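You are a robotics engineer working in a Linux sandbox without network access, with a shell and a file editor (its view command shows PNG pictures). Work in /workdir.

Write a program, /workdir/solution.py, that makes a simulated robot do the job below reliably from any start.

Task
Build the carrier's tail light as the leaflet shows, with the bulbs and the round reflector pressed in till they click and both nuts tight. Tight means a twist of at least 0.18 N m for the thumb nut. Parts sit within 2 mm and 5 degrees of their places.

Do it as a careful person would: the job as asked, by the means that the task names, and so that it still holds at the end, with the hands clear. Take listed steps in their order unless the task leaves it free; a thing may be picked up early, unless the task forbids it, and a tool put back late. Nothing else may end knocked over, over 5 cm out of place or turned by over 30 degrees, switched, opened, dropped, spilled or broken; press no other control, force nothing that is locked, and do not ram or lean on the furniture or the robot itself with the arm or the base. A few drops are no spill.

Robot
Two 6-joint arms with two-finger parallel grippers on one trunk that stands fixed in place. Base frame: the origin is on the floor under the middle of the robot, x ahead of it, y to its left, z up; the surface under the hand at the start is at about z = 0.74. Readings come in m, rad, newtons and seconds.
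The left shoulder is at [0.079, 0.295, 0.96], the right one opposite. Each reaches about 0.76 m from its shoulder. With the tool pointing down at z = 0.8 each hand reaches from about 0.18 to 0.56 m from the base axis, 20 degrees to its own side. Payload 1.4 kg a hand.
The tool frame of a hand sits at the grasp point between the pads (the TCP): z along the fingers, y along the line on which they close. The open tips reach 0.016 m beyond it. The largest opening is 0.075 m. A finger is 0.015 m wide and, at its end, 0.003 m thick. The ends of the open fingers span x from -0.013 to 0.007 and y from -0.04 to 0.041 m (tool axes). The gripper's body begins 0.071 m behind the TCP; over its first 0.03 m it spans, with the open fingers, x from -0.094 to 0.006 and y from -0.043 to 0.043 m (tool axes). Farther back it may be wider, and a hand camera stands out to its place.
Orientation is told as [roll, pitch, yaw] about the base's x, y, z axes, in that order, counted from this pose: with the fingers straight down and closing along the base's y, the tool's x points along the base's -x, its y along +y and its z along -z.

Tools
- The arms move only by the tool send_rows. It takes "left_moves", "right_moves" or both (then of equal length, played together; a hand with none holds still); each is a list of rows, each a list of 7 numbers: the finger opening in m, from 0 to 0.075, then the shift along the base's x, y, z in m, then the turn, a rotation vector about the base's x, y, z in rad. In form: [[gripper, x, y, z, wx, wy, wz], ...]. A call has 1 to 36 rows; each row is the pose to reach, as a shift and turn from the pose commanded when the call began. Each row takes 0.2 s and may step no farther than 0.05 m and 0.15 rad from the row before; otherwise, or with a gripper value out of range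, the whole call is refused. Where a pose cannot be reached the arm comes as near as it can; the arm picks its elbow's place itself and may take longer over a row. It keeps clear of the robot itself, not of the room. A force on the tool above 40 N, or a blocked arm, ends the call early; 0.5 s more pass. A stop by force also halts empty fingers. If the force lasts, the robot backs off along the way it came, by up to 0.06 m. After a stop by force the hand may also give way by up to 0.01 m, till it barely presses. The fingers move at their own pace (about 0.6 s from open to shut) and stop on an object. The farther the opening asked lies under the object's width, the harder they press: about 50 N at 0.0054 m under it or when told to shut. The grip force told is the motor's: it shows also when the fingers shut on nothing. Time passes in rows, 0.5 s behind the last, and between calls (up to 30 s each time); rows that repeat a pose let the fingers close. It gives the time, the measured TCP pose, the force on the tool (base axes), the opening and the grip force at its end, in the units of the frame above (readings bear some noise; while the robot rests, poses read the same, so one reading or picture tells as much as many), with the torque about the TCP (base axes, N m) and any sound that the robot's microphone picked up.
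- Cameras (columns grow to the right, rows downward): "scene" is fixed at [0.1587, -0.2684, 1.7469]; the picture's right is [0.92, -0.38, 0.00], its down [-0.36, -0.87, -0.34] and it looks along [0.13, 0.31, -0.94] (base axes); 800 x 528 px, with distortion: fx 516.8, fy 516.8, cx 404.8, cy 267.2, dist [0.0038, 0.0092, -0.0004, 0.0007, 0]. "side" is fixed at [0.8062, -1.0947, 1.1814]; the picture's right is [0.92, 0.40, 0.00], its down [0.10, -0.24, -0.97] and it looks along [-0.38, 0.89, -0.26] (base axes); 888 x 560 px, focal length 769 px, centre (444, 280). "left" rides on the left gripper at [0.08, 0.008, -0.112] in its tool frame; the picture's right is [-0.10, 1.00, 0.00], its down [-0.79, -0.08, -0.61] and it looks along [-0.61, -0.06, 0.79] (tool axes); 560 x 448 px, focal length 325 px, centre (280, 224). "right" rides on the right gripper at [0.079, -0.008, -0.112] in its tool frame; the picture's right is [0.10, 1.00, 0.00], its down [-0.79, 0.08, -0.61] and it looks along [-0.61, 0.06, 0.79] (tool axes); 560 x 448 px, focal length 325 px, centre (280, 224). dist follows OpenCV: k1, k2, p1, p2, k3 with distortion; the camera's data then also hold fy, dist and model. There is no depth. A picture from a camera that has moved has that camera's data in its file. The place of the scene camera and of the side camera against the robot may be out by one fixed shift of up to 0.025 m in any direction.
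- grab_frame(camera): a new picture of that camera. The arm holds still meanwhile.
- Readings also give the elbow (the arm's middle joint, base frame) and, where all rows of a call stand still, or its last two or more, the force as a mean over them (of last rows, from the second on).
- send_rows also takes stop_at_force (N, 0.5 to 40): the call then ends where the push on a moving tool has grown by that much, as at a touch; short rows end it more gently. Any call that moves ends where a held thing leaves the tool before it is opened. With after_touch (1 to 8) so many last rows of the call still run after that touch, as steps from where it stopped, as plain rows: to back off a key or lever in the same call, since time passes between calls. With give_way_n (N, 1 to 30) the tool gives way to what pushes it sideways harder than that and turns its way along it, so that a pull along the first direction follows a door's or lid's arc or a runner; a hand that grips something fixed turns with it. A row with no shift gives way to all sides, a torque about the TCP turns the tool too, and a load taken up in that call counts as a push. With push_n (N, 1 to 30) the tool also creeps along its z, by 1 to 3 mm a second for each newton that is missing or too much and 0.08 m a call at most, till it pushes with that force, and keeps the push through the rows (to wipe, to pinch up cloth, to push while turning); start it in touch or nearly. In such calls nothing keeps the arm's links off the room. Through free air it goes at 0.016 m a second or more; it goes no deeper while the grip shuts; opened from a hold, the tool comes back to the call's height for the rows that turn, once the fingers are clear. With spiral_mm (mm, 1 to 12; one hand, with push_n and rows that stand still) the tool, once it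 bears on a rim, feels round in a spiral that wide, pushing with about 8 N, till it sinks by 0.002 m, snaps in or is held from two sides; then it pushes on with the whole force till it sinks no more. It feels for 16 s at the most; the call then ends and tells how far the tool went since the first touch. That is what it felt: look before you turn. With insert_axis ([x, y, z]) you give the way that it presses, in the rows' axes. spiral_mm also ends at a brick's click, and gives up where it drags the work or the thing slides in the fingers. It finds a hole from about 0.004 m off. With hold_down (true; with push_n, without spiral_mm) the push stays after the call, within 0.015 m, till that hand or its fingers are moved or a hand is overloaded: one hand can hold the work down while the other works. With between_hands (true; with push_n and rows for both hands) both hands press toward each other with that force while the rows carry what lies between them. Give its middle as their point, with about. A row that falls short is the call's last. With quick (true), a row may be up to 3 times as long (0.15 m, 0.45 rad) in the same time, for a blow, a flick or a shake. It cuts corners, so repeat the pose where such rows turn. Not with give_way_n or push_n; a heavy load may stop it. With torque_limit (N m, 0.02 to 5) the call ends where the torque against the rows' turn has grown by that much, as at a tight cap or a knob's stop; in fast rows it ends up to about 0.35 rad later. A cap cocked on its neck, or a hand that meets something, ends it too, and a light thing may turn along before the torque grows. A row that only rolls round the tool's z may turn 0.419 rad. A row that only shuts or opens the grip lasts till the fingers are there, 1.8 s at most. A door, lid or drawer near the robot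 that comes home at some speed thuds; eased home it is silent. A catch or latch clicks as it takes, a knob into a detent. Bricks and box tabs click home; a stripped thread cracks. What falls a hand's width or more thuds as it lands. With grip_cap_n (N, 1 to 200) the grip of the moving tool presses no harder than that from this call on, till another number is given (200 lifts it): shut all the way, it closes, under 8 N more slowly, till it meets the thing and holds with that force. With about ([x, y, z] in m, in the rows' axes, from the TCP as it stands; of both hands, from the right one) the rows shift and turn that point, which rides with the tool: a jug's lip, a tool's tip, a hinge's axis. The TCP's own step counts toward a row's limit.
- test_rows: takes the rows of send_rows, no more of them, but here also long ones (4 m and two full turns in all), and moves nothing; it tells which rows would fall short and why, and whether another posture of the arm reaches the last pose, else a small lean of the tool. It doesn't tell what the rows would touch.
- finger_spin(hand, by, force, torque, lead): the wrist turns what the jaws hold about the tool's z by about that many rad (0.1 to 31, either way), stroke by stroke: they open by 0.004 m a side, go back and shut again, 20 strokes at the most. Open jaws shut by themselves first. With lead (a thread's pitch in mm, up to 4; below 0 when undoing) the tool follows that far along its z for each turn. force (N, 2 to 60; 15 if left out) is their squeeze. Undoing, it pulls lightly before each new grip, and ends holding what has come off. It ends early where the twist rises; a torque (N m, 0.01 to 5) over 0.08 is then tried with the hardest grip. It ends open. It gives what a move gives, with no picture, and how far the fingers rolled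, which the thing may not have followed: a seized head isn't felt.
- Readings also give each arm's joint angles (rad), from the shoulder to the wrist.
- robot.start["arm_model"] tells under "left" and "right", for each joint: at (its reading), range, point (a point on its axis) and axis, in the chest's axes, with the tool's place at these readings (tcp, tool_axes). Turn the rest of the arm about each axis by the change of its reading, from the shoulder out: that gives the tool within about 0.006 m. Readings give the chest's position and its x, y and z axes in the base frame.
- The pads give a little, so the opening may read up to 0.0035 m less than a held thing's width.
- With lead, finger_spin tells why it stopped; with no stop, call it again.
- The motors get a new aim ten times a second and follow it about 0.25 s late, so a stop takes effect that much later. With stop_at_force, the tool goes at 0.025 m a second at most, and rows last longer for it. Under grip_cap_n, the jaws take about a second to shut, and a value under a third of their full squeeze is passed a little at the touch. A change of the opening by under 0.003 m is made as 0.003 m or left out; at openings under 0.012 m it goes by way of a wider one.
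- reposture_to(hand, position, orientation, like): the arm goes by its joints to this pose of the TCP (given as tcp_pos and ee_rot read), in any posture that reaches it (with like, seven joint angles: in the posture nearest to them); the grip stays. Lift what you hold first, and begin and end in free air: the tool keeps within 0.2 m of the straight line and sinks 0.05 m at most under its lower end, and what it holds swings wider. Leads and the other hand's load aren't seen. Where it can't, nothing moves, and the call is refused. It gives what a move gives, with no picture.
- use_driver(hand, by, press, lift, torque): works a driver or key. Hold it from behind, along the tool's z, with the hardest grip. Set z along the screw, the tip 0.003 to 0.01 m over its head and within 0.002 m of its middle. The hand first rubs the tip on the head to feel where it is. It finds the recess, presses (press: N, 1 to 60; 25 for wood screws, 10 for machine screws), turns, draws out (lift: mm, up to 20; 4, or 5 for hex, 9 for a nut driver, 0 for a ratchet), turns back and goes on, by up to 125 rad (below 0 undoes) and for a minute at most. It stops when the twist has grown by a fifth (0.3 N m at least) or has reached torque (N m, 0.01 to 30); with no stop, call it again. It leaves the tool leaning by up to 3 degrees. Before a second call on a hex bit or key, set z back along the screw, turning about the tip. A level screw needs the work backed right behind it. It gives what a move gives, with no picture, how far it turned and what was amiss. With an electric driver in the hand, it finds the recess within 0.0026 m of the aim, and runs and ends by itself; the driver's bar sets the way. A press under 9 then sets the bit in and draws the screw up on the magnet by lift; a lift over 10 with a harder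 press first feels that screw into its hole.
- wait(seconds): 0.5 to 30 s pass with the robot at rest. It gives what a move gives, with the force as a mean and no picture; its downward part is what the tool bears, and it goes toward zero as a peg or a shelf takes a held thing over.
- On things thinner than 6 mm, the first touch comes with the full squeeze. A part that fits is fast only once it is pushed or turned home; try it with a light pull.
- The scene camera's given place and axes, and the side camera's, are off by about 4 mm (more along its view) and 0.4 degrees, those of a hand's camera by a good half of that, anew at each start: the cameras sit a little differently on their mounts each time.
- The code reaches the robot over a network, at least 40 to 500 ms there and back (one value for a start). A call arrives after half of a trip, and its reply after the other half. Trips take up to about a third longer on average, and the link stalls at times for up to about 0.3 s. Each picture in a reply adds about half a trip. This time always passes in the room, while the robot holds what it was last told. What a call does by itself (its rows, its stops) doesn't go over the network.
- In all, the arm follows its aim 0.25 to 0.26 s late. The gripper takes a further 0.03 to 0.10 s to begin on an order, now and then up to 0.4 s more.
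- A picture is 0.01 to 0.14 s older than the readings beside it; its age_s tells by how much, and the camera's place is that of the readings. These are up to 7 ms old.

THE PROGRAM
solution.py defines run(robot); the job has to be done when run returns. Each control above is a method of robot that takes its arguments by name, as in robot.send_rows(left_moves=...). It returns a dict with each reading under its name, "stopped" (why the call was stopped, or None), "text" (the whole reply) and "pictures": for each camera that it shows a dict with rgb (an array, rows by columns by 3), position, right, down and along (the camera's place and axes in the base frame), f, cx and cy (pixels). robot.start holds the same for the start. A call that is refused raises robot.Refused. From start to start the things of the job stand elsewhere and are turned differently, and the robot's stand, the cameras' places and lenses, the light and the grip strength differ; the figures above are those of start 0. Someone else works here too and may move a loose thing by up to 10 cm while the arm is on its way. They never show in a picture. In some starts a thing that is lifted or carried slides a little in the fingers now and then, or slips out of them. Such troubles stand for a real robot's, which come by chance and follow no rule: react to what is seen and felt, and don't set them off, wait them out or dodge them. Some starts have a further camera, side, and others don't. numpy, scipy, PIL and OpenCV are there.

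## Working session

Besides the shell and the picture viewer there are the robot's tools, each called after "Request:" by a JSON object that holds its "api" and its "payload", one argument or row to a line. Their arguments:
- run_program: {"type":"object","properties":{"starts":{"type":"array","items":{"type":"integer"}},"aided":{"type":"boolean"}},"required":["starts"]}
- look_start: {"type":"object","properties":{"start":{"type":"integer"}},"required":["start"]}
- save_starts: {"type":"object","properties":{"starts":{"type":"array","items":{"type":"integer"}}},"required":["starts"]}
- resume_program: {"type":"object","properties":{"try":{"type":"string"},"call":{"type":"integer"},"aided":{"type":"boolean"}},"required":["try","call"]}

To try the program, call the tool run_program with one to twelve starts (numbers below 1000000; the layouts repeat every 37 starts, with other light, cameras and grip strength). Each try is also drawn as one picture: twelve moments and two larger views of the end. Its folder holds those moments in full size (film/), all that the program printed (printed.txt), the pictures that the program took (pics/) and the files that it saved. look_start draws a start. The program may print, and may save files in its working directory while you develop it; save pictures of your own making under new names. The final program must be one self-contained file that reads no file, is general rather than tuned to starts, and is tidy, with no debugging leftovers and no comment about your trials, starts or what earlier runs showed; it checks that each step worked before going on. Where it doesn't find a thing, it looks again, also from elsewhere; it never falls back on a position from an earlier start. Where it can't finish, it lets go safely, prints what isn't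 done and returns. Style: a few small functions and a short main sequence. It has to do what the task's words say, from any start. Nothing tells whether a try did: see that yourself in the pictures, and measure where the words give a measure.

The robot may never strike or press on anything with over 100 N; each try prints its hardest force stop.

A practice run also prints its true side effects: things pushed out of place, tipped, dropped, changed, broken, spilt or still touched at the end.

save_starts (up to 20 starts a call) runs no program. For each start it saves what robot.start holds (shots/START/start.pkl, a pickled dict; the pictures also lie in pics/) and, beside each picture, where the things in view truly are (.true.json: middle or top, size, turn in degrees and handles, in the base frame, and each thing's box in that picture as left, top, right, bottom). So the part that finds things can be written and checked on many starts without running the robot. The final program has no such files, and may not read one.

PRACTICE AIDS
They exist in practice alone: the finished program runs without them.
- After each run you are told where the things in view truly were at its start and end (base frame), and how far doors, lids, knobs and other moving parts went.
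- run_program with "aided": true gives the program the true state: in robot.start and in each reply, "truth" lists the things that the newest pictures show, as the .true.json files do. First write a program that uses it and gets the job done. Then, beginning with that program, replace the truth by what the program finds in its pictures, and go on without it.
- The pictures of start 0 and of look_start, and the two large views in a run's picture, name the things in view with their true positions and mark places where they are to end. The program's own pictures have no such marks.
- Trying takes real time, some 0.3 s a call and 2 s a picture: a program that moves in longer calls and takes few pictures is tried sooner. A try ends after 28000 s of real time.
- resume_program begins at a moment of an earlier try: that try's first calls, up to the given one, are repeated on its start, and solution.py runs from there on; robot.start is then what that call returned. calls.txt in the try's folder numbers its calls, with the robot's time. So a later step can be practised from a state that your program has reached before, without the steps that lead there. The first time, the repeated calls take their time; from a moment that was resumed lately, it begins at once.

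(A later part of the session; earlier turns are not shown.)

```bash
cd /workdir; cat src/h_skills.py src/i_job.py
```

```text
from g_planning import *


# ------------------------------------------------------------------ taking, setting down and seating a part

GRIPS = {'cup': 45, 'bulb': 40, 'lens': 25, 'nut': 40, 'reflector': 40, 'bezel': 200}
PADS, TIPS = 12 * MM * Z, 16 * MM * Z
NUT_OPENING, ENOUGH_TWIST = 32.5 * MM, 0.28


def opening_at(bench, tool, width, part=None):
    return min(width + 2 * GAP + np.clip(room_at(bench, tool[None], width, part)[0], -1.5 * MM, 9 * MM), WIDE)


def in_hand(bench, mm=0.6, degrees=2, slide_mm=8):
    """Looks where the held part sits between the fingers, in whose plane it may have shifted, turned or slid down."""
    view, solids, options = bench.look(), bench.solids(), []
    across = view.tool[:3, 1]
    plane = frame(0 * X, unit(across * across[2] - Z), across)[:3, :3]
    axes = np.kron(np.eye(2), plane)
    for slid in range(0, slide_mm + 1, 2):
        doubt = doubt_of(np.array([0.5, mm, 1 if slid else mm]), np.array([degrees + slid / 3, 0.6, 1]))
        guess = bench.held.at(shift(slid * MM * plane[:, 2]) @ view.tool @ bench.held.pose)
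        seen = fit_part(guess, [view], axes @ doubt @ axes.T, solids, (3, 2, 2))
        options.append((likeness(seen, [view], solids=solids)[0][0] - 0.03 * np.sqrt(slid), seen))
    bench.held.pose = inverse(view.tool) @ max(options, key=lambda option: option[0])[1].pose
    return view


def take(bench, part, way):
    arm = way.arm
    bench.use(arm)
    arm.grip(opening := opening_at(bench, way.tool, way.width, part))
    bench.travel(shift(HOVER * Z) @ way.tool)
    view, solids = bench.look(), bench.solids(part)
    seen = fit_part(part, [view], doubt_of(np.array([1.5, 1.5, 0.3]), 0.7), solids)
    in_sight = len(shown(seen.lines(view.eye), view, solids)[0]) > 15
    if in_sight and likeness(seen, [view], solids=solids)[0] < 0.4 * SURE[part.kind]:
        raise Trouble(f'the {part.kind} is not where it was')
    if arm.approach(PADS, carry(way.tool, PADS) + seen.middle - part.middle) > 4 * MM:
        raise Trouble(f'the fingers met something over the {part.kind}')
    with suppress(Trouble):  # the part may shift as the fingers shut; their width tells how it went
        arm.grip(0, grip_cap_n=GRIPS[part.kind])
    width, any_hold_will_do = arm.read('grip_width') + MM, way.cost > 8 and not way.goal.seated
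    if not (7 * MM if any_hold_will_do else way.width - 4 * MM) < width < way.width + 4 * MM:
        arm.grip(opening)
        raise Trouble(f'the fingers missed the {part.kind}')
    bench.parts.remove(part)
    bench.held, bench.grasp = seen.at(inverse(arm.tool()) @ seen.pose), replace(way, width=width)
    bench.held.pose[1, 3] -= carry(bench.held.pose @ inverse(part.pose) @ way.tool, PADS)[0, 1]
    arm.slide(max(HOVER, hover_height(part.kind, part.near_seat)) * Z, 0.3)
    in_hand(bench)


def carrying(bench, poses, rise):
    """The poses of the tool that put the held part in each of these poses, and how awkward they are."""
    arm, tools = bench.arm, stances(poses, bench.held.pose, spins_of(bench.held))
    costs = efforts(bench, bench.held, tools, np.full(len(poses), bench.grasp.width), rise)[bench.arms.index(arm)]
    if not np.isfinite(costs).any():
        raise Trouble(f'the {bench.held.kind} sits wrong in the hand')
    return tools, costs + 0.1 * abs(arm.solve(tools) - arm.q).max(-1)


def hover(bench, goal):
    """Carries the held part to just over the goal, set as it is to lie there. Gives the places for its marks."""
    height = hover_height(goal.kind, goal.seated)
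    for _ in range(3):
        tools, costs = carrying(bench, goal.pose[None], height)
        bench.travel(shift(height * Z) @ tools[0, costs.argmin()])
        in_hand(bench)
        if angle(bench.holding().axis, goal.axis) < 2.5 * DEG:
            break
    return goal.marks[norm(goal.marks - bench.holding().marks[0]).argsort()]


def let_go(bench):
    bench.arm.relax()
    bench.parts.append(bench.holding())
    bench.held = None
    width = max(bench.grasp.width, bench.arm.read('grip_width'))
    bench.arm.grip(opening_at(bench, bench.arm.tool(), width, bench.parts[-1]))
    bench.arm.slide(HOVER * Z, 0.3)


def touch_down(bench, places):
    """Lowers the held part straight on until it rests; gives how far over its place that is."""
    arm, marks = bench.arm, bench.held.marks
    height = arm.height(marks, places)
    for _ in range(12):
        arm.slide(-np.clip(height + 3 * MM, 2 * MM, 10 * MM) * Z)
        before, height = height, arm.height(marks, places)
        if not 1.5 * MM < height < before - MM:
            break
    return height


def set_down(bench, goal):
    places = hover(bench, goal)
    held_up = bench.arm.approach(bench.held.marks, places + 4 * MM * Z) > 8 * MM or touch_down(bench, places) > 10 * MM
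    if held_up and bench.held.mishaps < 3:
        raise Trouble(f'the {goal.kind} met something on its way down')
    let_go(bench)


def put_aside(bench):
    """Sets the held part down away from where it was to go, or else back where it was taken from."""
    spots = [spot for spot in free_spots(bench, bench.held) if norm(spot - bench.grasp.goal.middle) > 0.06]
    poses = np.reshape([lay_downs(bench.held, spot)[:, ::2] for spot in spots], (-1, 4, 4))
    try:
        costs = carrying(bench, poses, HOVER)[1].min(1) + 1 - poses[:, 2, 2]
        set_down(bench, bench.held.at(poses[costs.argmin()]))
    except Trouble:
        if bench.held:
            bench.travel(shift(HOVER * Z) @ bench.grasp.tool)
            touch_down(bench, carry(bench.grasp.tool, bench.held.marks))
            let_go(bench)


def insert(bench, seat):
    """Lowers the held part into its seat, aiming a little aside if it catches on the rim."""
    arm, places, (_, mouth, rest) = bench.arm, hover(bench, seat), np.outer(ENTRIES[seat.kind], MM * Z)
    for aside in (0 * X, X, Y, -X, -Y):
        if arm.approach(bench.held.marks, places + mouth + 4 * MM * Z) > 8 * MM:
            break
        in_hand(bench, 0.3, 0.5, 0)
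        for _ in range(3):
            arm.centre(bench.held.marks, places + mouth + 1.2 * MM * aside)
            arm.slide(-5 * MM * Z)
            if arm.height(bench.held.marks, places + mouth) < -3.5 * MM:
                if touch_down(bench, places + rest) < 7 * MM:
                    return let_go(bench)
                break
        arm.slide((7 * MM - arm.height(bench.held.marks, places + mouth)) * Z)
    seat.mishaps += 1
    raise Trouble(f'the {seat.kind} does not go into its seat')


# ------------------------------------------------------------------ making a seated part fast

def clicked(bench):
    """Whether one more click has been heard than the parts made fast so far account for."""
    clicks = sum('snap' in sound for arm in bench.arms for sound in arm.sounds)
    return clicks > sum(part.seated and part.kind in ('bulb', 'reflector') for part in bench.parts)


def press_home(bench, part):
    """Presses on the part with the shut fingertips until it clicks."""
    top, leans = carry(part.pose, part.shape.height * Z), np.arange(-20, 21, 5) * DEG
    tools = stances(shift(top[0]), shift(TIPS) @ DOWN @ turn(Y, leans), 36)
    costs = efforts(bench, part, tools, 0 * leans) + 6 * leans[:, None] ** 2
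    side, *best = np.unravel_index(costs.argmin(), costs.shape)
    arm, tool = bench.arms[side], tools[tuple(best)]
    bench.use(arm)
    arm.grip(0)
    bench.travel(shift(15 * MM * Z) @ tool)
    bench.look()
    arm.approach(TIPS, top + 4 * MM * Z)
    tool = shift((top - carry(arm.tool(), TIPS))[0]) @ arm.tool()
    for force in (4, 10, 16, 22, 28, 34):
        arm.press(tool, TIPS, force)
        if clicked(bench) or norm(carry(arm.tool(), TIPS) - top) > (8 + 0.35 * force) * MM:  # the arm flexes
            break
    arm.press(tool, TIPS, 0)
    arm.slide(HOVER * Z, 0.3)
    if not clicked(bench):
        if force <= 10:  # the tips met nothing there
            bench.parts.remove(part)
        raise Trouble(f'the {part.kind} did not click')


def stroke_of(bench, nut, seat):
    """The arm that can turn the nut farthest in one go, and the poses of its tool on the way, clockwise."""
    tools = stances(seat.pose, shift([-MM, 0, 10 * MM]) @ DOWN @ shift(-16 * MM * Z), 72)[::-1]
    costs = efforts(bench, nut, tools[:, None], np.full(72, NUT_OPENING - 2 * GAP), 15 * MM)[..., 0]
    runs = [(arm, list(run)) for arm, cost in zip(bench.arms, costs)
            for usable, run in itertools.groupby(np.arange(144) % 72, lambda k: cost[k] < 2) if usable]
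    arm, run = max(runs, key=lambda option: len(option[1]), default=(None, []))
    if len(run) < 6:
        raise Trouble('there is no room to turn the nut')
    return arm, tools[run]


def tighten(arm, tools):
    """Turns slowly with the hardest grip. Gives the twist that was held over two steps."""
    arm.grip(0, grip_cap_n=200)
    lead, twists = arm.aim - arm.solve(tools[0]), [0, 0]
    for tool in tools[1:14]:
        arm.send([arm.solve(tool) + lead])
        twists.append(arm.read('ft_torque')[2])
        if min(twists[-2:]) > 1.2 * ENOUGH_TWIST:
            break
    arm.grip(NUT_OPENING)
    return np.minimum(twists[1:], twists[:-1]).max()


def screw_down(bench, nut, seat):
    """Runs the nut down with a light grip, which slips when it is home, and then tightens it."""
    arm, tools = stroke_of(bench, nut, seat)
    bench.use(arm)
    arm.grip(NUT_OPENING)
    bench.travel(shift(HOVER * Z) @ tools[0])
    bench.look()
    arm.approach(PADS, carry(tools[0], PADS))
    turns = max(nut.pose[2, 3] - seat.pose[2, 3], 0) / THREAD_PITCH + 1.5
    for _ in range(int(turns * 72 / (len(tools) - 1))):
        arm.grip(0, grip_cap_n=12)
        arm.follow([arm.solve(tool) for tool in tools[1:]])
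        arm.grip(NUT_OPENING)
        arm.fly([arm.solve(tool) for tool in tools[::-1]])
    arm.approach(PADS, carry(tools[0], PADS))
    twist = tighten(arm, tools)
    arm.slide(HOVER * Z, 0.3)
    if not bench.examine(nut) or nut.pose[2, 3] > seat.pose[2, 3] + 3 * MM or twist < ENOUGH_TWIST:
        raise Trouble('the nut is not tight yet')
    print(f'nut tightened with {twist:.2f} N m')
from h_skills import *


# ------------------------------------------------------------------ the job

def leaflet_seats():
    """The seats that are to be filled, in the leaflet's order."""
    steps = [('cup', ['chrome'] * 5), ('bulb', ['white'] * 5), ('lens', ['orange', 'red', 'red', 'white', 'red']),
             ('bezel', ['']), ('nut', ['brass'] * 2), ('reflector', ['red'])]
    return [Part(kind, shift(place), colour, seated=True) for kind, colours in steps
            for place, colour in zip(SEATS[kind], colours)]


def seats_for(part, seats):
    return [seat for seat in seats if (seat.kind, seat.colour) == (part.kind, part.colour)]


def sits_in(part, seat):
    """Whether the part is in the seat, though it may not be pressed or screwed home yet."""
    misses = part.marks[:, None] - seat.marks + part.shape.height * (part.axis - Z)
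    aside, above = np.array({'cup': (1.7, 3.5), 'bezel': (8, 5)}.get(part.kind, (3, 3.5))) * MM
    return (norm(misses[..., :2]).min(1).max() < aside and angle(part.axis, Z) < 8 * DEG
            and misses[..., 2].max() < ENTRIES[part.kind][2] * MM + above)


def next_part(bench, seats):
    """The part to go on with: one that has just reached a seat, or else the easiest to take."""
    def loose():
        return [part for part in bench.loose() if seats_for(part, seats)]

    def effort(part):
        taking = -10 if part.near_seat else min(picking(bench, part)[0].min(), 10)
        return taking + 3 * (1 - part.axis[2]) + 4 * part.mishaps

    if not loose():
        bench.find_missing()
    if not loose():
        bench.parts += [replace(seat, seated=False) for seat in seats]  # it may have dropped into its place
    return min(loose(), key=effort)


def move_on(bench, part, seats):
    """Brings the part to a seat or nearer to one; where others hem it in, one of those is moved first."""
    way, other = plan(bench, part, seats_for(part, seats)), in_the_way(bench, part)
    if other and not bench.confirm(other):
        return
    if other:
        way, part = min((way, part), (plan(bench, other, seats_for(other, seats)), other), key=lambda option: option[0].cost)
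    if np.isinf(way.cost):
        raise Trouble(f'the {part.kind} is out of reach')
    take(bench, part, way)
    (insert if way.goal.seated else set_down)(bench, way.goal)


def advance(bench, part, seats):
    """Looks how the part lies and does what it needs next. Gives its seat if it is now fast in one."""
    if not bench.confirm(part) or not all(bench.confirm(other) for other in bench.loose() if other.doubted):
        return None
    seat = next((seat for seat in seats_for(part, seats) if sits_in(part, seat)), None)
    if not seat:
        return move_on(bench, part, seats)
    if part.kind == 'nut':
        screw_down(bench, part, seat)
    elif part.kind in ('bulb', 'reflector') and not clicked(bench):
        press_home(bench, part)
    part.pose, part.seated = seat.pose, True
    return seat


def free_hand(bench):
    """After a mishap: puts down what the hand still holds, or looks for what it has lost, and lifts it clear."""
    arm, lost = bench.arm, None
    for part in bench.loose():
        part.doubted |= norm(part.middle - arm.tool()[:3, 3]) < 0.14
    width = arm.grip(0) if bench.held else arm.read('grip_width')
    among_things = bench.clearance(arm.tool()[None], hand_balls(width))[0] < 12 * MM
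    if bench.held and width < (bench.grasp.width - 6 * MM if among_things else 4 * MM):
        lost, bench.held = bench.holding(), None
    if not bench.held and not arm.opening and width > 4 * MM:
        arm.grip(width + 2 * GAP)
    if among_things and arm.freedom(arm.solve(shift([HOVER * Z]) @ arm.tool()))[0] > 0:
        arm.slide(HOVER * Z, 0.3)
    if bench.held:
        in_hand(bench, 2, 3)
        put_aside(bench)
    if lost:
        bench.find_missing(lost.middle)


def recheck(bench, kind, todo):
    """Puts the seats of this kind back on the list."""
    for part in bench.parts:
        if part.seated and part.kind == kind:
            todo.insert(0, replace(part))
            part.seated = False


def build(bench, todo):
    """Fills the seats step by step and strikes them off the list, for as long as that gets on."""
    upset, rounds, fewest = False, 0, len(todo)
    while todo and rounds < 25:
        part, seats = None, [seat for seat in todo if seat.kind == todo[0].kind]
        try:
            if upset:
                free_hand(bench)
            part, upset = next_part(bench, seats), False
            if seat := advance(bench, part, seats):
                todo.remove(seat)
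                bench.snags = []
        except Exception as trouble:
            print(f'trying again: {trouble}')
            upset, bench.snags = True, [*bench.snags, bench.arm.tool()][-4:] if part and part.mishaps else []
            for item in filter(None, (part, bench.held)):
                item.mishaps += 1
            if bench.held and bench.held.kind == 'bezel':
                recheck(bench, 'lens', todo)
        rounds, fewest = (0, len(todo)) if len(todo) < fewest else (rounds + 1, fewest)


def withdraw(bench):
    """Leaves nothing in the hands, and the hands clear of the work."""
    try:
        free_hand(bench)
    except Exception:
        if bench.held:
            touch_down(bench, bench.holding().marks * [1, 1, 0] + BOARD * Z)
            let_go(bench)
    bench.use(None)


def run(robot):
    bench, todo = Bench(robot), leaflet_seats()
    try:
        bench.start()
        bench.find_missing()
        build(bench, todo)
        withdraw(bench)
    except Exception as trouble:
        print(f'stopping: {trouble}')
    print('not done: ' + ', '.join(seat.kind for seat in todo) if todo else 'the tail light is built')
```

```bash
cd /workdir; cat src/f_bench.py src/g_planning.py
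```

```text
from e_arm import *


# ------------------------------------------------------------------ the bench: what stands where, and moving about it

SURE = {'lens': 0.45, 'reflector': 0.45, 'nut': 0.27, 'bulb': 0.36, 'cup': 0.25, 'bezel': 0.33}


class Bench:
    def __init__(self, robot):
        self.robot = robot
        self.arms = [Arm(robot, name) for name in SIDES]
        self.arm = self.held = self.grasp = None
        self.parts, self.room, self.snags = [], list(FURNITURE), []

    def start(self):
        """Clears the fixed camera's view and finds the board and the leaflet in it."""
        for arm in self.arms:
            arm.fly([self.home(arm)])
        scene = self.robot.grab_frame(camera='scene')['pictures']['scene']
        base = find_board(scene)
        for arm in self.arms:
            arm.base = base
        view = View(scene, base @ camera_pose(scene))
        locate_camera(view, doubt_of(5, 0.5), FIXTURE_SOLIDS)
        leaflet = find_flat('leaflet', [view], np.arange(0.12, 0.34, 0.004), np.arange(-0.16, 0.16, 0.004), 0.746,
                            np.arange(-24, 25, 1.5))
        self.room += [leaflet.solid(), [*base[:2, 3], *TRUNK_CORNER[:2], np.arctan2(*base[1::-1, 0]), 0, TRUNK_CORNER[2], 0]]
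        self.parts = [Part('bezel', shift(BEZEL_REST))]

    def home(self, arm):
        return joints(shift([0.26, 0.47 * arm.side, 0.99]) @ turn(Z, 0.5 * arm.side) @ DOWN, arm.side)

    def loose(self):
        return [part for part in self.parts if not part.seated]

    def solids(self, without=None):
        return np.array([*FIXTURE_SOLIDS, *(part.solid() for part in self.parts if part is not without)])

    def clearance(self, tools, balls, without=None):
        """For each tool pose, the least distance (up to 25 mm) from the balls that ride with it to anything else."""
        if len(tools) > 1000:
            return np.concatenate([self.clearance(half, balls, without) for half in np.array_split(tools, 2)])
        points = carry(tools, balls[:, :3])
        gaps = np.full(points.shape[:-1], 0.025, np.float32)
        x, y, z = np.moveaxis(points, -1, 0).astype(np.float32, order='C')
        radii = np.broadcast_to(balls[:, 3].astype(np.float32), x.shape)
        for solid in np.array([*self.room, *self.solids(without)], np.float32):
            reach, top = norm(solid[2:4]) + solid[5] + 0.025, solid[6] + solid[2] * solid[7] + 0.025
            near = (z - radii < top) & (np.maximum(abs(x - solid[0]), abs(y - solid[1])) - radii < reach)
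            gaps[near] = np.minimum(gaps[near], distance(points[near], solid[None])[:, 0] - radii[near])
        return gaps.min(-1)

    def holding(self):
        """The held part where it now is."""
        return self.held.at(self.arm.tool() @ self.held.pose)

    def use(self, arm):
        """Makes this the arm at work, once the other is out of its way."""
        if self.arm not in (arm, None):
            self.travel(self.arm.tool(self.home(self.arm)))
        self.arm = arm

    def travel(self, goal):
        """Takes the tool to goal through free air, over whatever is in the way."""
        arm, here, options = self.arm, self.arm.tool(), []
        balls = np.vstack([hand_balls(arm.read('grip_width'))] + [part.balls() for part in [self.held] if part])
        ends = np.minimum(self.clearance(np.array([here, goal]), balls) - MM, 22 * MM)

        def detour(tool, height, out):
            outward = unit((tool[:3, 3] - carry(arm.base, SHOULDER * [1, arm.side, 1])[0]) * [1, 1, 0])
            rise = max(height - tool[2, 3], 0)
            tools = shift(rise * Z + np.outer(out - rise * np.array([0, 0.3, -0.3, 0.6, -0.6, 1, 1.5]), outward)) @ tool
            usable = (arm.freedom(arm.solve(tools)) > 0) & (self.clearance(tools, balls) >= ends.min())
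            return [tools[usable.argmax()]] if (rise or out) and usable.any() else []

        for out, height in itertools.product((0, 0.05, 0.1), (0, 0.84, 0.87, 0.91, 0.96, 1.02)):
            stops = [arm.solve(tool) for tool in (*detour(here, height, out), *detour(goal, height, out), goal)]
            path = np.vstack([np.linspace(a, b, 20) for a, b in zip([arm.q, *stops], stops)])
            tools = arm.tool(path)
            gaps = np.minimum(body_gap(path, arm.side), self.clearance(arm.wrist(path), WRIST_MOTOR))
            points = carry(tools, balls[::9, :3])
            away = norm(points[:, None] - points[[0, -1]]).max(2)
            need = (ends + (22 * MM - ends) * ramp(away, 0.03, 0.1)).min(1)
            spare = min((self.clearance(tools, balls) - need).min(), 0.3 * (gaps.min() - min(*gaps[[0, -1]], 9 * MM) + MM))
            options.append((spare, stops))
            if spare >= 0:
                break
        arm.fly(max(options, key=lambda option: option[0])[1])

    def look(self):
        """A view from the hand at work; a second one, after a pause, if the board's edges don't fit the first."""
        solids = self.solids()
        solids[len(FIXTURE_SOLIDS):, 5:7] += [[0 if part.seated else 4 * MM] for part in self.parts]
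        view = self.arm.look(solids, self.held)
        if not view.located and len(view.found) > 60:
            self.arm.note(self.robot.wait(seconds=1))
            view = self.arm.look(solids, self.held)
        if view.located:
            self.watch(view)
        return view

    def watch(self, view):
        """Notes for each loose part whose place is in plain view whether it is still there."""
        steps = np.arange(-3, 4, 1.5) * MM
        for part in self.loose():
            lines, solids = part.lines(view.eye), self.solids(part)
            if self.held:
                solids = np.vstack([solids, self.holding().solid()])
            if len(shown(lines, view, solids)[0]) > min(0.8 * len(lines[0]), 150):
                part.doubted = likeness(part, [view], grid(steps, steps, 0), solids, 2)[0].max() < 0.33

    def look_at(self, point, away, arms=None, unlike=None):
        """A view of the point from about that far, as steep as an arm can get it, or from another side
        than the view unlike."""
        leans = itertools.product(np.arange(-180, 180, 15), (-30, -15, 0, 15, 30, 45), (-20, 0, 20))
        attitudes = np.array([turn(Z, a * DEG) @ turn(Y, -b * DEG) @ turn(X, c * DEG) @ DOWN for a, b, c in leans])
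        balls, options = np.vstack([hand_balls(WIDE), hand_balls(0)[:18]]), []
        for arm, extra in itertools.product(arms or self.arms, (0, 0.04, 0.1)):
            aim = carry(arm.camera(), (away + extra) * Z - 0.75 * (away + extra - 0.2) * Y)[0]
            tools = shift(point) @ attitudes @ shift(-aim)
            q, sight = arm.solve(tools), unit((tools @ arm.camera())[:, :3, 3] - point)
            cost = angle(sight, Z) + 0.2 * abs(q - arm.q).max(1) + 0.1 * abs(q[:, 5]) + 0.25 * (arm is not self.arm)
            cost += 0.5 * ramp(q[:, 2], 0.9, 0.4)
            if unlike:
                cost += 3 * np.maximum(0.55 - angle(sight, unit(unlike.eye - point)), 0)
            usable = np.flatnonzero(arm.freedom(q) > 0.045)
            usable = usable[self.clearance(tools[usable], balls) > 20 * MM]
            options += [(cost[k] + 8 * extra, arm, tools[k]) for k in usable]
        if not options:
            return None
        _, arm, tool = min(options, key=lambda option: option[0])
        self.use(arm)
        self.travel(tool)
        if arm.opening < WIDE:
            arm.grip(WIDE)
        return self.look()

    def survey(self, aside=0.0):
        """Views of the whole bench, each place in two or more."""
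        views = []
        for arm in self.arms:
            places = [(-0.06, 0.1), (-0.18, 0.1), (-0.18, 0.31), (-0.06, 0.33), (0.06, 0.31), (0.18, 0.29),
                      (0.18, 0.1), (0.06, 0.1), (-0.06, 0.1)]
            views += [self.look_at(np.array([x + aside, (y - aside) * arm.side, BOARD]), 0.33, [arm]) for x, y in places][1:]
        return [view for view in views if view and view.located]

    def places(self):
        """Where on the board and the table round it a loose part may lie."""
        places = grid(np.arange(-0.25, 0.32, 0.003), np.arange(-0.44, 0.44, 0.003), 0)
        places[:, 2] = ground(places)
        for solid in np.array([*self.room, *self.solids()])[:, None]:
            places = places[distance(places + 0.012 * Z, solid)[:, 0] > MM]
        return places

    def examine(self, part):
        """Whether two close views show the part about there. If so, its pose is put right."""
        views = []
        for point in part.marks + part.middle - part.pose[:3, 3]:
            first = self.look_at(point, 0.2)
            views += filter(None, [first, first and self.look_at(point, 0.2, [self.arm], first)])
        score, seen = identify(part, views, self.solids(part))
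        if score > SURE[part.kind]:
            part.pose = seen.pose
        return score > SURE[part.kind]

    def confirm(self, part):
        """Whether the part is about where it was thought to be. If not, it is forgotten and looked for."""
        if self.examine(part):
            part.doubted = False
            return True
        self.parts.remove(part)
        self.find_missing(part.middle)
        return False

    def missing(self, kind, colour):
        return max(KIT[kind, colour][0] - sum((part.kind, part.colour) == (kind, colour) for part in self.parts), 0)

    def take_stock(self, views, places):
        """Adds to the known parts those missing ones that the views show, after a closer look where in doubt."""
        for sort in filter(lambda sort: self.missing(*sort), KIT):
            for score, part in search(*sort, places, views, self.parts, 3 * self.missing(*sort) + 4):
                if self.missing(*sort) and (score > SURE[part.kind] + 0.1 or self.examine(part)) and apart(part, self.parts):
                    self.parts.append(part)

    def find_missing(self, near=None):
        """Looks for the parts whose places aren't known: round a place, if one is given, and then all over."""
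        if near is not None:
            views = [self.look_at(np.r_[near[:2], BOARD] + 0.06 * aside, 0.3) for aside in (X, Y, -X, -Y)]
            places = self.places()
            self.take_stock(list(filter(None, views)), places[norm((places - near)[:, :2]) < 0.15])
        for aside in (0, 0.035):
            if any(self.missing(*sort) for sort in KIT):
                self.take_stock(self.survey(aside), self.places())
from f_bench import *


# ------------------------------------------------------------------ choosing how to hold a part, and with which arm

# Where the fingers take each kind: the height along its axis and its width there.
WAISTS = {'cup': (18.5, 36.6), 'bulb': (27.5, 18.6), 'lens': (38, 45.4), 'nut': (14.5, 24.4), 'reflector': (13.5, 40),
          'bezel': (5, 58)}
# The tilts (degrees) at which a part falls back upright when let go, and those at which it stays lying.
SET_DOWN = {'cup': ((0, 7.5, 15), (72,)), 'bulb': ((0, 5, 10), (90,)), 'lens': ((0, 7.5, 15), (93,)),
            'nut': ((0, 7.5, 15), (90,)), 'reflector': ((0,), (25,)), 'bezel': ((0,), ())}
# How far over its seat a part is clear of all that it goes over or into, where it meets the close fit,
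# and where it rests until it is pressed or screwed home (mm).
ENTRIES = {'cup': (12, 11.4, 0), 'bulb': (22, 11.4, 1), 'lens': (29, 6, 0), 'bezel': (46, 45, 0), 'nut': (12, 12, 6),
           'reflector': (12, 8, 1)}
# Where on the pads a part may be held (x and z in mm), and the cost of being so near their edges.
PAD_SPOTS = (-1, 7.5, 0.03), (-1, 10, 0.18), (-1, 12.5, 0.33), (3.5, 13, 2), (-2.5, 13, 2)
HOVER, GAP = 30 * MM, 2.5 * MM


@dataclass
class Holds:
    """The ways to hold one kind of part: its pose in the hand, the width between the fingers, the hand's
    lean against its axis, and a cost for being less firm."""
    poses: np.ndarray
    widths: np.ndarray
    leans: np.ndarray
    costs: np.ndarray


@lru_cache
def holds(kind):
    waist, width = np.array(WAISTS[kind]) * MM
    grips = [(shift(-waist * Z), width, range(-180, 180, 5), 0)]
    if kind == 'bezel':  # across it, or by a web between two of its holes
        grips = [(turn(Z, np.pi / 2) @ shift([0, along, -waist]), width, range(-30, 31, 5), 15 * abs(along))
                 for along in np.arange(-3, 4) * 0.028]
        grips += [(shift([0, web, -6 * MM]), 11 * MM, range(-45, 46, 5), 1 + 15 * abs(web))
                  for web in (SOCKETS[1:] + SOCKETS[:-1]) / 2]
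    if kind in ('bulb', 'nut'):  # by its ends
        length = SHAPES[kind].height
        grips += [(turn(X, cant * DEG) @ shift(-length / 2 * Z), length, range(0, 180, 10), 1) for cant in (-90, 90)]
    if kind == 'nut':  # upside down, or aslant across its head
        grips += [(shift(-10.5 * MM * Z), width, range(120, 241, 5), 0)]
        grips += [(turn(X, cant * DEG) @ shift(-waist * Z), 26.6 * MM, range(-50, 51, 5), 4) for cant in (-30, 30)]
    rows = [(shift(np.array([x, 0, z]) * MM) @ DOWN @ turn(Y, lean * DEG) @ grip, width, lean * DEG, cost + extra)
            for grip, width, leans, cost in grips for lean in leans for x, z, extra in PAD_SPOTS]
    return Holds(*map(np.array, zip(*rows)))


def stances(poses, hold, spins):
    """The poses of the tool at so many spins round the part, with the part so in the hand."""
    return poses[..., None, :, :] @ turn(Z, np.arange(spins) * 2 * np.pi / spins) @ inverse(hold)[..., None, :, :]


def room_at(bench, tools, width, part):
    """The room that the hand has at these poses, when it is just open."""
    balls = hand_balls(width + 2 * GAP)
    balls[:, 3] += 0.03 * norm(balls[:, :3] - 16 * MM * Z)
    return bench.clearance(tools, balls, part)


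def hover_height(kind, over_seat):
    return (ENTRIES[kind][0] * over_seat + 14) * MM


def efforts(bench, part, tools, widths, rise=HOVER):
    """How awkward each of the tool poses is for each arm; infinite where it can't be had."""
    costs, downward = np.full((2, *tools.shape[:-2]), np.inf), tools[..., 2, 2] < -0.45
    for side, arm in enumerate(bench.arms):
        q, above = arm.solve(tools[downward]), arm.solve(shift(rise * Z) @ tools[downward])
        slack, bend = np.minimum(arm.freedom(q), arm.freedom(above)), np.minimum(q[:, 2], above[:, 2])
        slack[slack > 0] = np.minimum(slack[slack > 0], 12 * bench.clearance(arm.wrist(q[slack > 0]), WRIST_MOTOR))
        cost = 0.3 * ramp(slack, 0.15, 0.02) + 3 * ramp(slack, 0.07, 0) + 1.5 * ramp(bend, 0.9, 0.2) ** 2
        costs[side, downward] = np.where(slack > 0, cost + 0.05 * abs(q[:, 5]) + 0.2 * q[:, 4] ** 2, np.inf)
    for width in set(widths):
        usable = np.isfinite(costs).any(0) & (widths == width)[:, None]
        room = room_at(bench, tools[usable], width, part)
        cramped = ramp(room, 8 * MM, 0) ** 2 + 8 * ramp(room, 1.5 * MM, -2 * MM) ** 2 + 8 * ramp(room, -2 * MM, -7 * MM)
        costs[:, usable] += np.where(room > -(2 + 1.5 * min(part.mishaps, 3)) * MM, cramped, np.inf)
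    for snag in bench.snags:
        costs += 3 * (norm(tools[..., :3, 3] - snag[:3, 3]) < 0.05) * ramp(dot(tools[..., :3, 0], snag[:3, 0]), 0.8, 0.95)
    return costs


def spins_of(part):
    return 2 if part.kind == 'bezel' else 36


def free_spots(bench, part, count=5):
    """Roomy, level places on the board, well apart."""
    long, spots = part.kind == 'bezel', []
    places = grid(np.arange(-0.16, 0.115, 0.01), np.arange(-0.3, 0.301, 0.01), BOARD)
    places = places[abs(places[:, 1]) < BOARD_Y - 0.19 * long]
    spine = places[:, None] + np.outer(np.linspace(-0.16, 0.16, 9) if long else 0, Y) + 0.5 * MM * Z
    room = distance(spine, np.array([*bench.room[1:], *bench.solids(part)[1:]])).min((1, 2))
    need = Bezel.width / 2 if long else max(part.shape.radius, 0.018)
    merit = np.where(room > need + 6 * MM, np.minimum(room, 0.06) - 0.03 * norm(places[:, :2]), 0)
    while len(spots) < count and merit.max() > 0:
        spots.append(places[merit.argmax()])
        merit[norm(places - spots[-1]) < 0.09] = 0
    return spots


def lay_downs(part, spot):
    """The poses in which the part may be let go at the spot, by tilt and heading."""
    headings = [0] if part.kind == 'bezel' else np.arange(0, 360, 20) * DEG
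    return np.array([[resting(part.kind, spot, tilt * DEG, heading).pose for heading in headings]
                     for tilt in sum(SET_DOWN[part.kind], ())])


def stopovers(bench, part):
    """Where the part may be set down to be taken anew. For each way of lying there: the poses that lead
    to it, the cost of putting it in each with each arm and hold, and that of taking it again."""
    ways, righting = holds(part.kind), SET_DOWN[part.kind][0]
    for spot in free_spots(bench, part):
        poses = lay_downs(part, spot)
        costs = efforts(bench, part, stances(poses[:, :, None], ways.poses, 2), ways.widths).min(-1)
        upright = costs[:, :len(righting)] + np.array(righting)[:, None, None] / 12
        yield np.concatenate(poses[:len(righting)]), np.concatenate(upright.swapaxes(0, 1), 1), costs[:, 0].min(1)
        for k, heading in itertools.product(range(len(righting), len(poses)), range(poses.shape[1])):
            yield poses[k, [heading]], costs[:, k, [heading]], costs[:, k, heading]


@dataclass
class Plan:
    cost: float
    arm: Arm
    hold: np.ndarray
    width: float
    tool: np.ndarray
    goal: Part


def picking(bench, part):
    """For each arm and hold, the cost of taking the part and the best pose of the tool for it."""
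    ways = holds(part.kind)
    tools = stances(part.pose, ways.poses, spins_of(part))
    costs = efforts(bench, part, tools, ways.widths)
    return costs.min(-1) + ways.costs, tools[np.arange(len(tools)), costs.argmin(-1)]


def in_the_way(bench, part):
    """A loose part that makes this one much harder to take, or None."""
    others = [other for other in bench.loose() if other is not part and other.kind != 'bezel']
    rest, hemmed_in = copy(bench), picking(bench, part)[0].min()
    for other in sorted(others, key=lambda other: norm(other.middle - part.middle))[:3 * (hemmed_in > 4)]:
        rest.parts = [kept for kept in rest.parts if kept is not other]
        if picking(rest, part)[0].min() < hemmed_in - 3:
            return other


def seating(bench, part, seat):
    """For each arm and hold, the cost of putting the part into the seat."""
    ways = holds(part.kind)
    tools = stances(seat.pose, ways.poses, spins_of(part))
    costs = efforts(bench, part, tools, ways.widths, hover_height(part.kind, True)).min(-1)
    square = ways.leans ** 2 * {'nut': 20, 'bulb': 6}.get(part.kind, 3)
    return costs + square + 2 * seat.mishaps + np.where(ways.widths == ways.widths[0], 0, np.inf)


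def plan(bench, part, seats):
    """How to take the part to one of the seats or, if that is awkward, to a place from where it goes
    better. With no seats: how to take it out of the way."""
    ways, (taking, tools) = holds(part.kind), picking(bench, part)
    onward, goals = np.full(taking.shape, np.inf), np.full(taking.shape, part)
    for seat in seats:
        costs = seating(bench, part, seat)
        goals[costs < onward], onward = seat, np.minimum(costs, onward)
    stops = list(stopovers(bench, part)) if (taking + onward).min() > 2.5 else []
    for poses, putting, retaking in stops * 3:
        by_stop = putting.min(1) + 1.5 + (retaking + ways.costs + (onward if seats else 0)).min()
        for side, k in np.argwhere(by_stop < onward):
            onward[side, k], goals[side, k] = by_stop[side, k], part.at(poses[putting[side, :, k].argmin()])
    side, k = np.unravel_index((taking + onward).argmin(), onward.shape)
    return Plan((taking + onward)[side, k], bench.arms[side], ways.poses[k], ways.widths[k], tools[side, k], goals[side, k])
```

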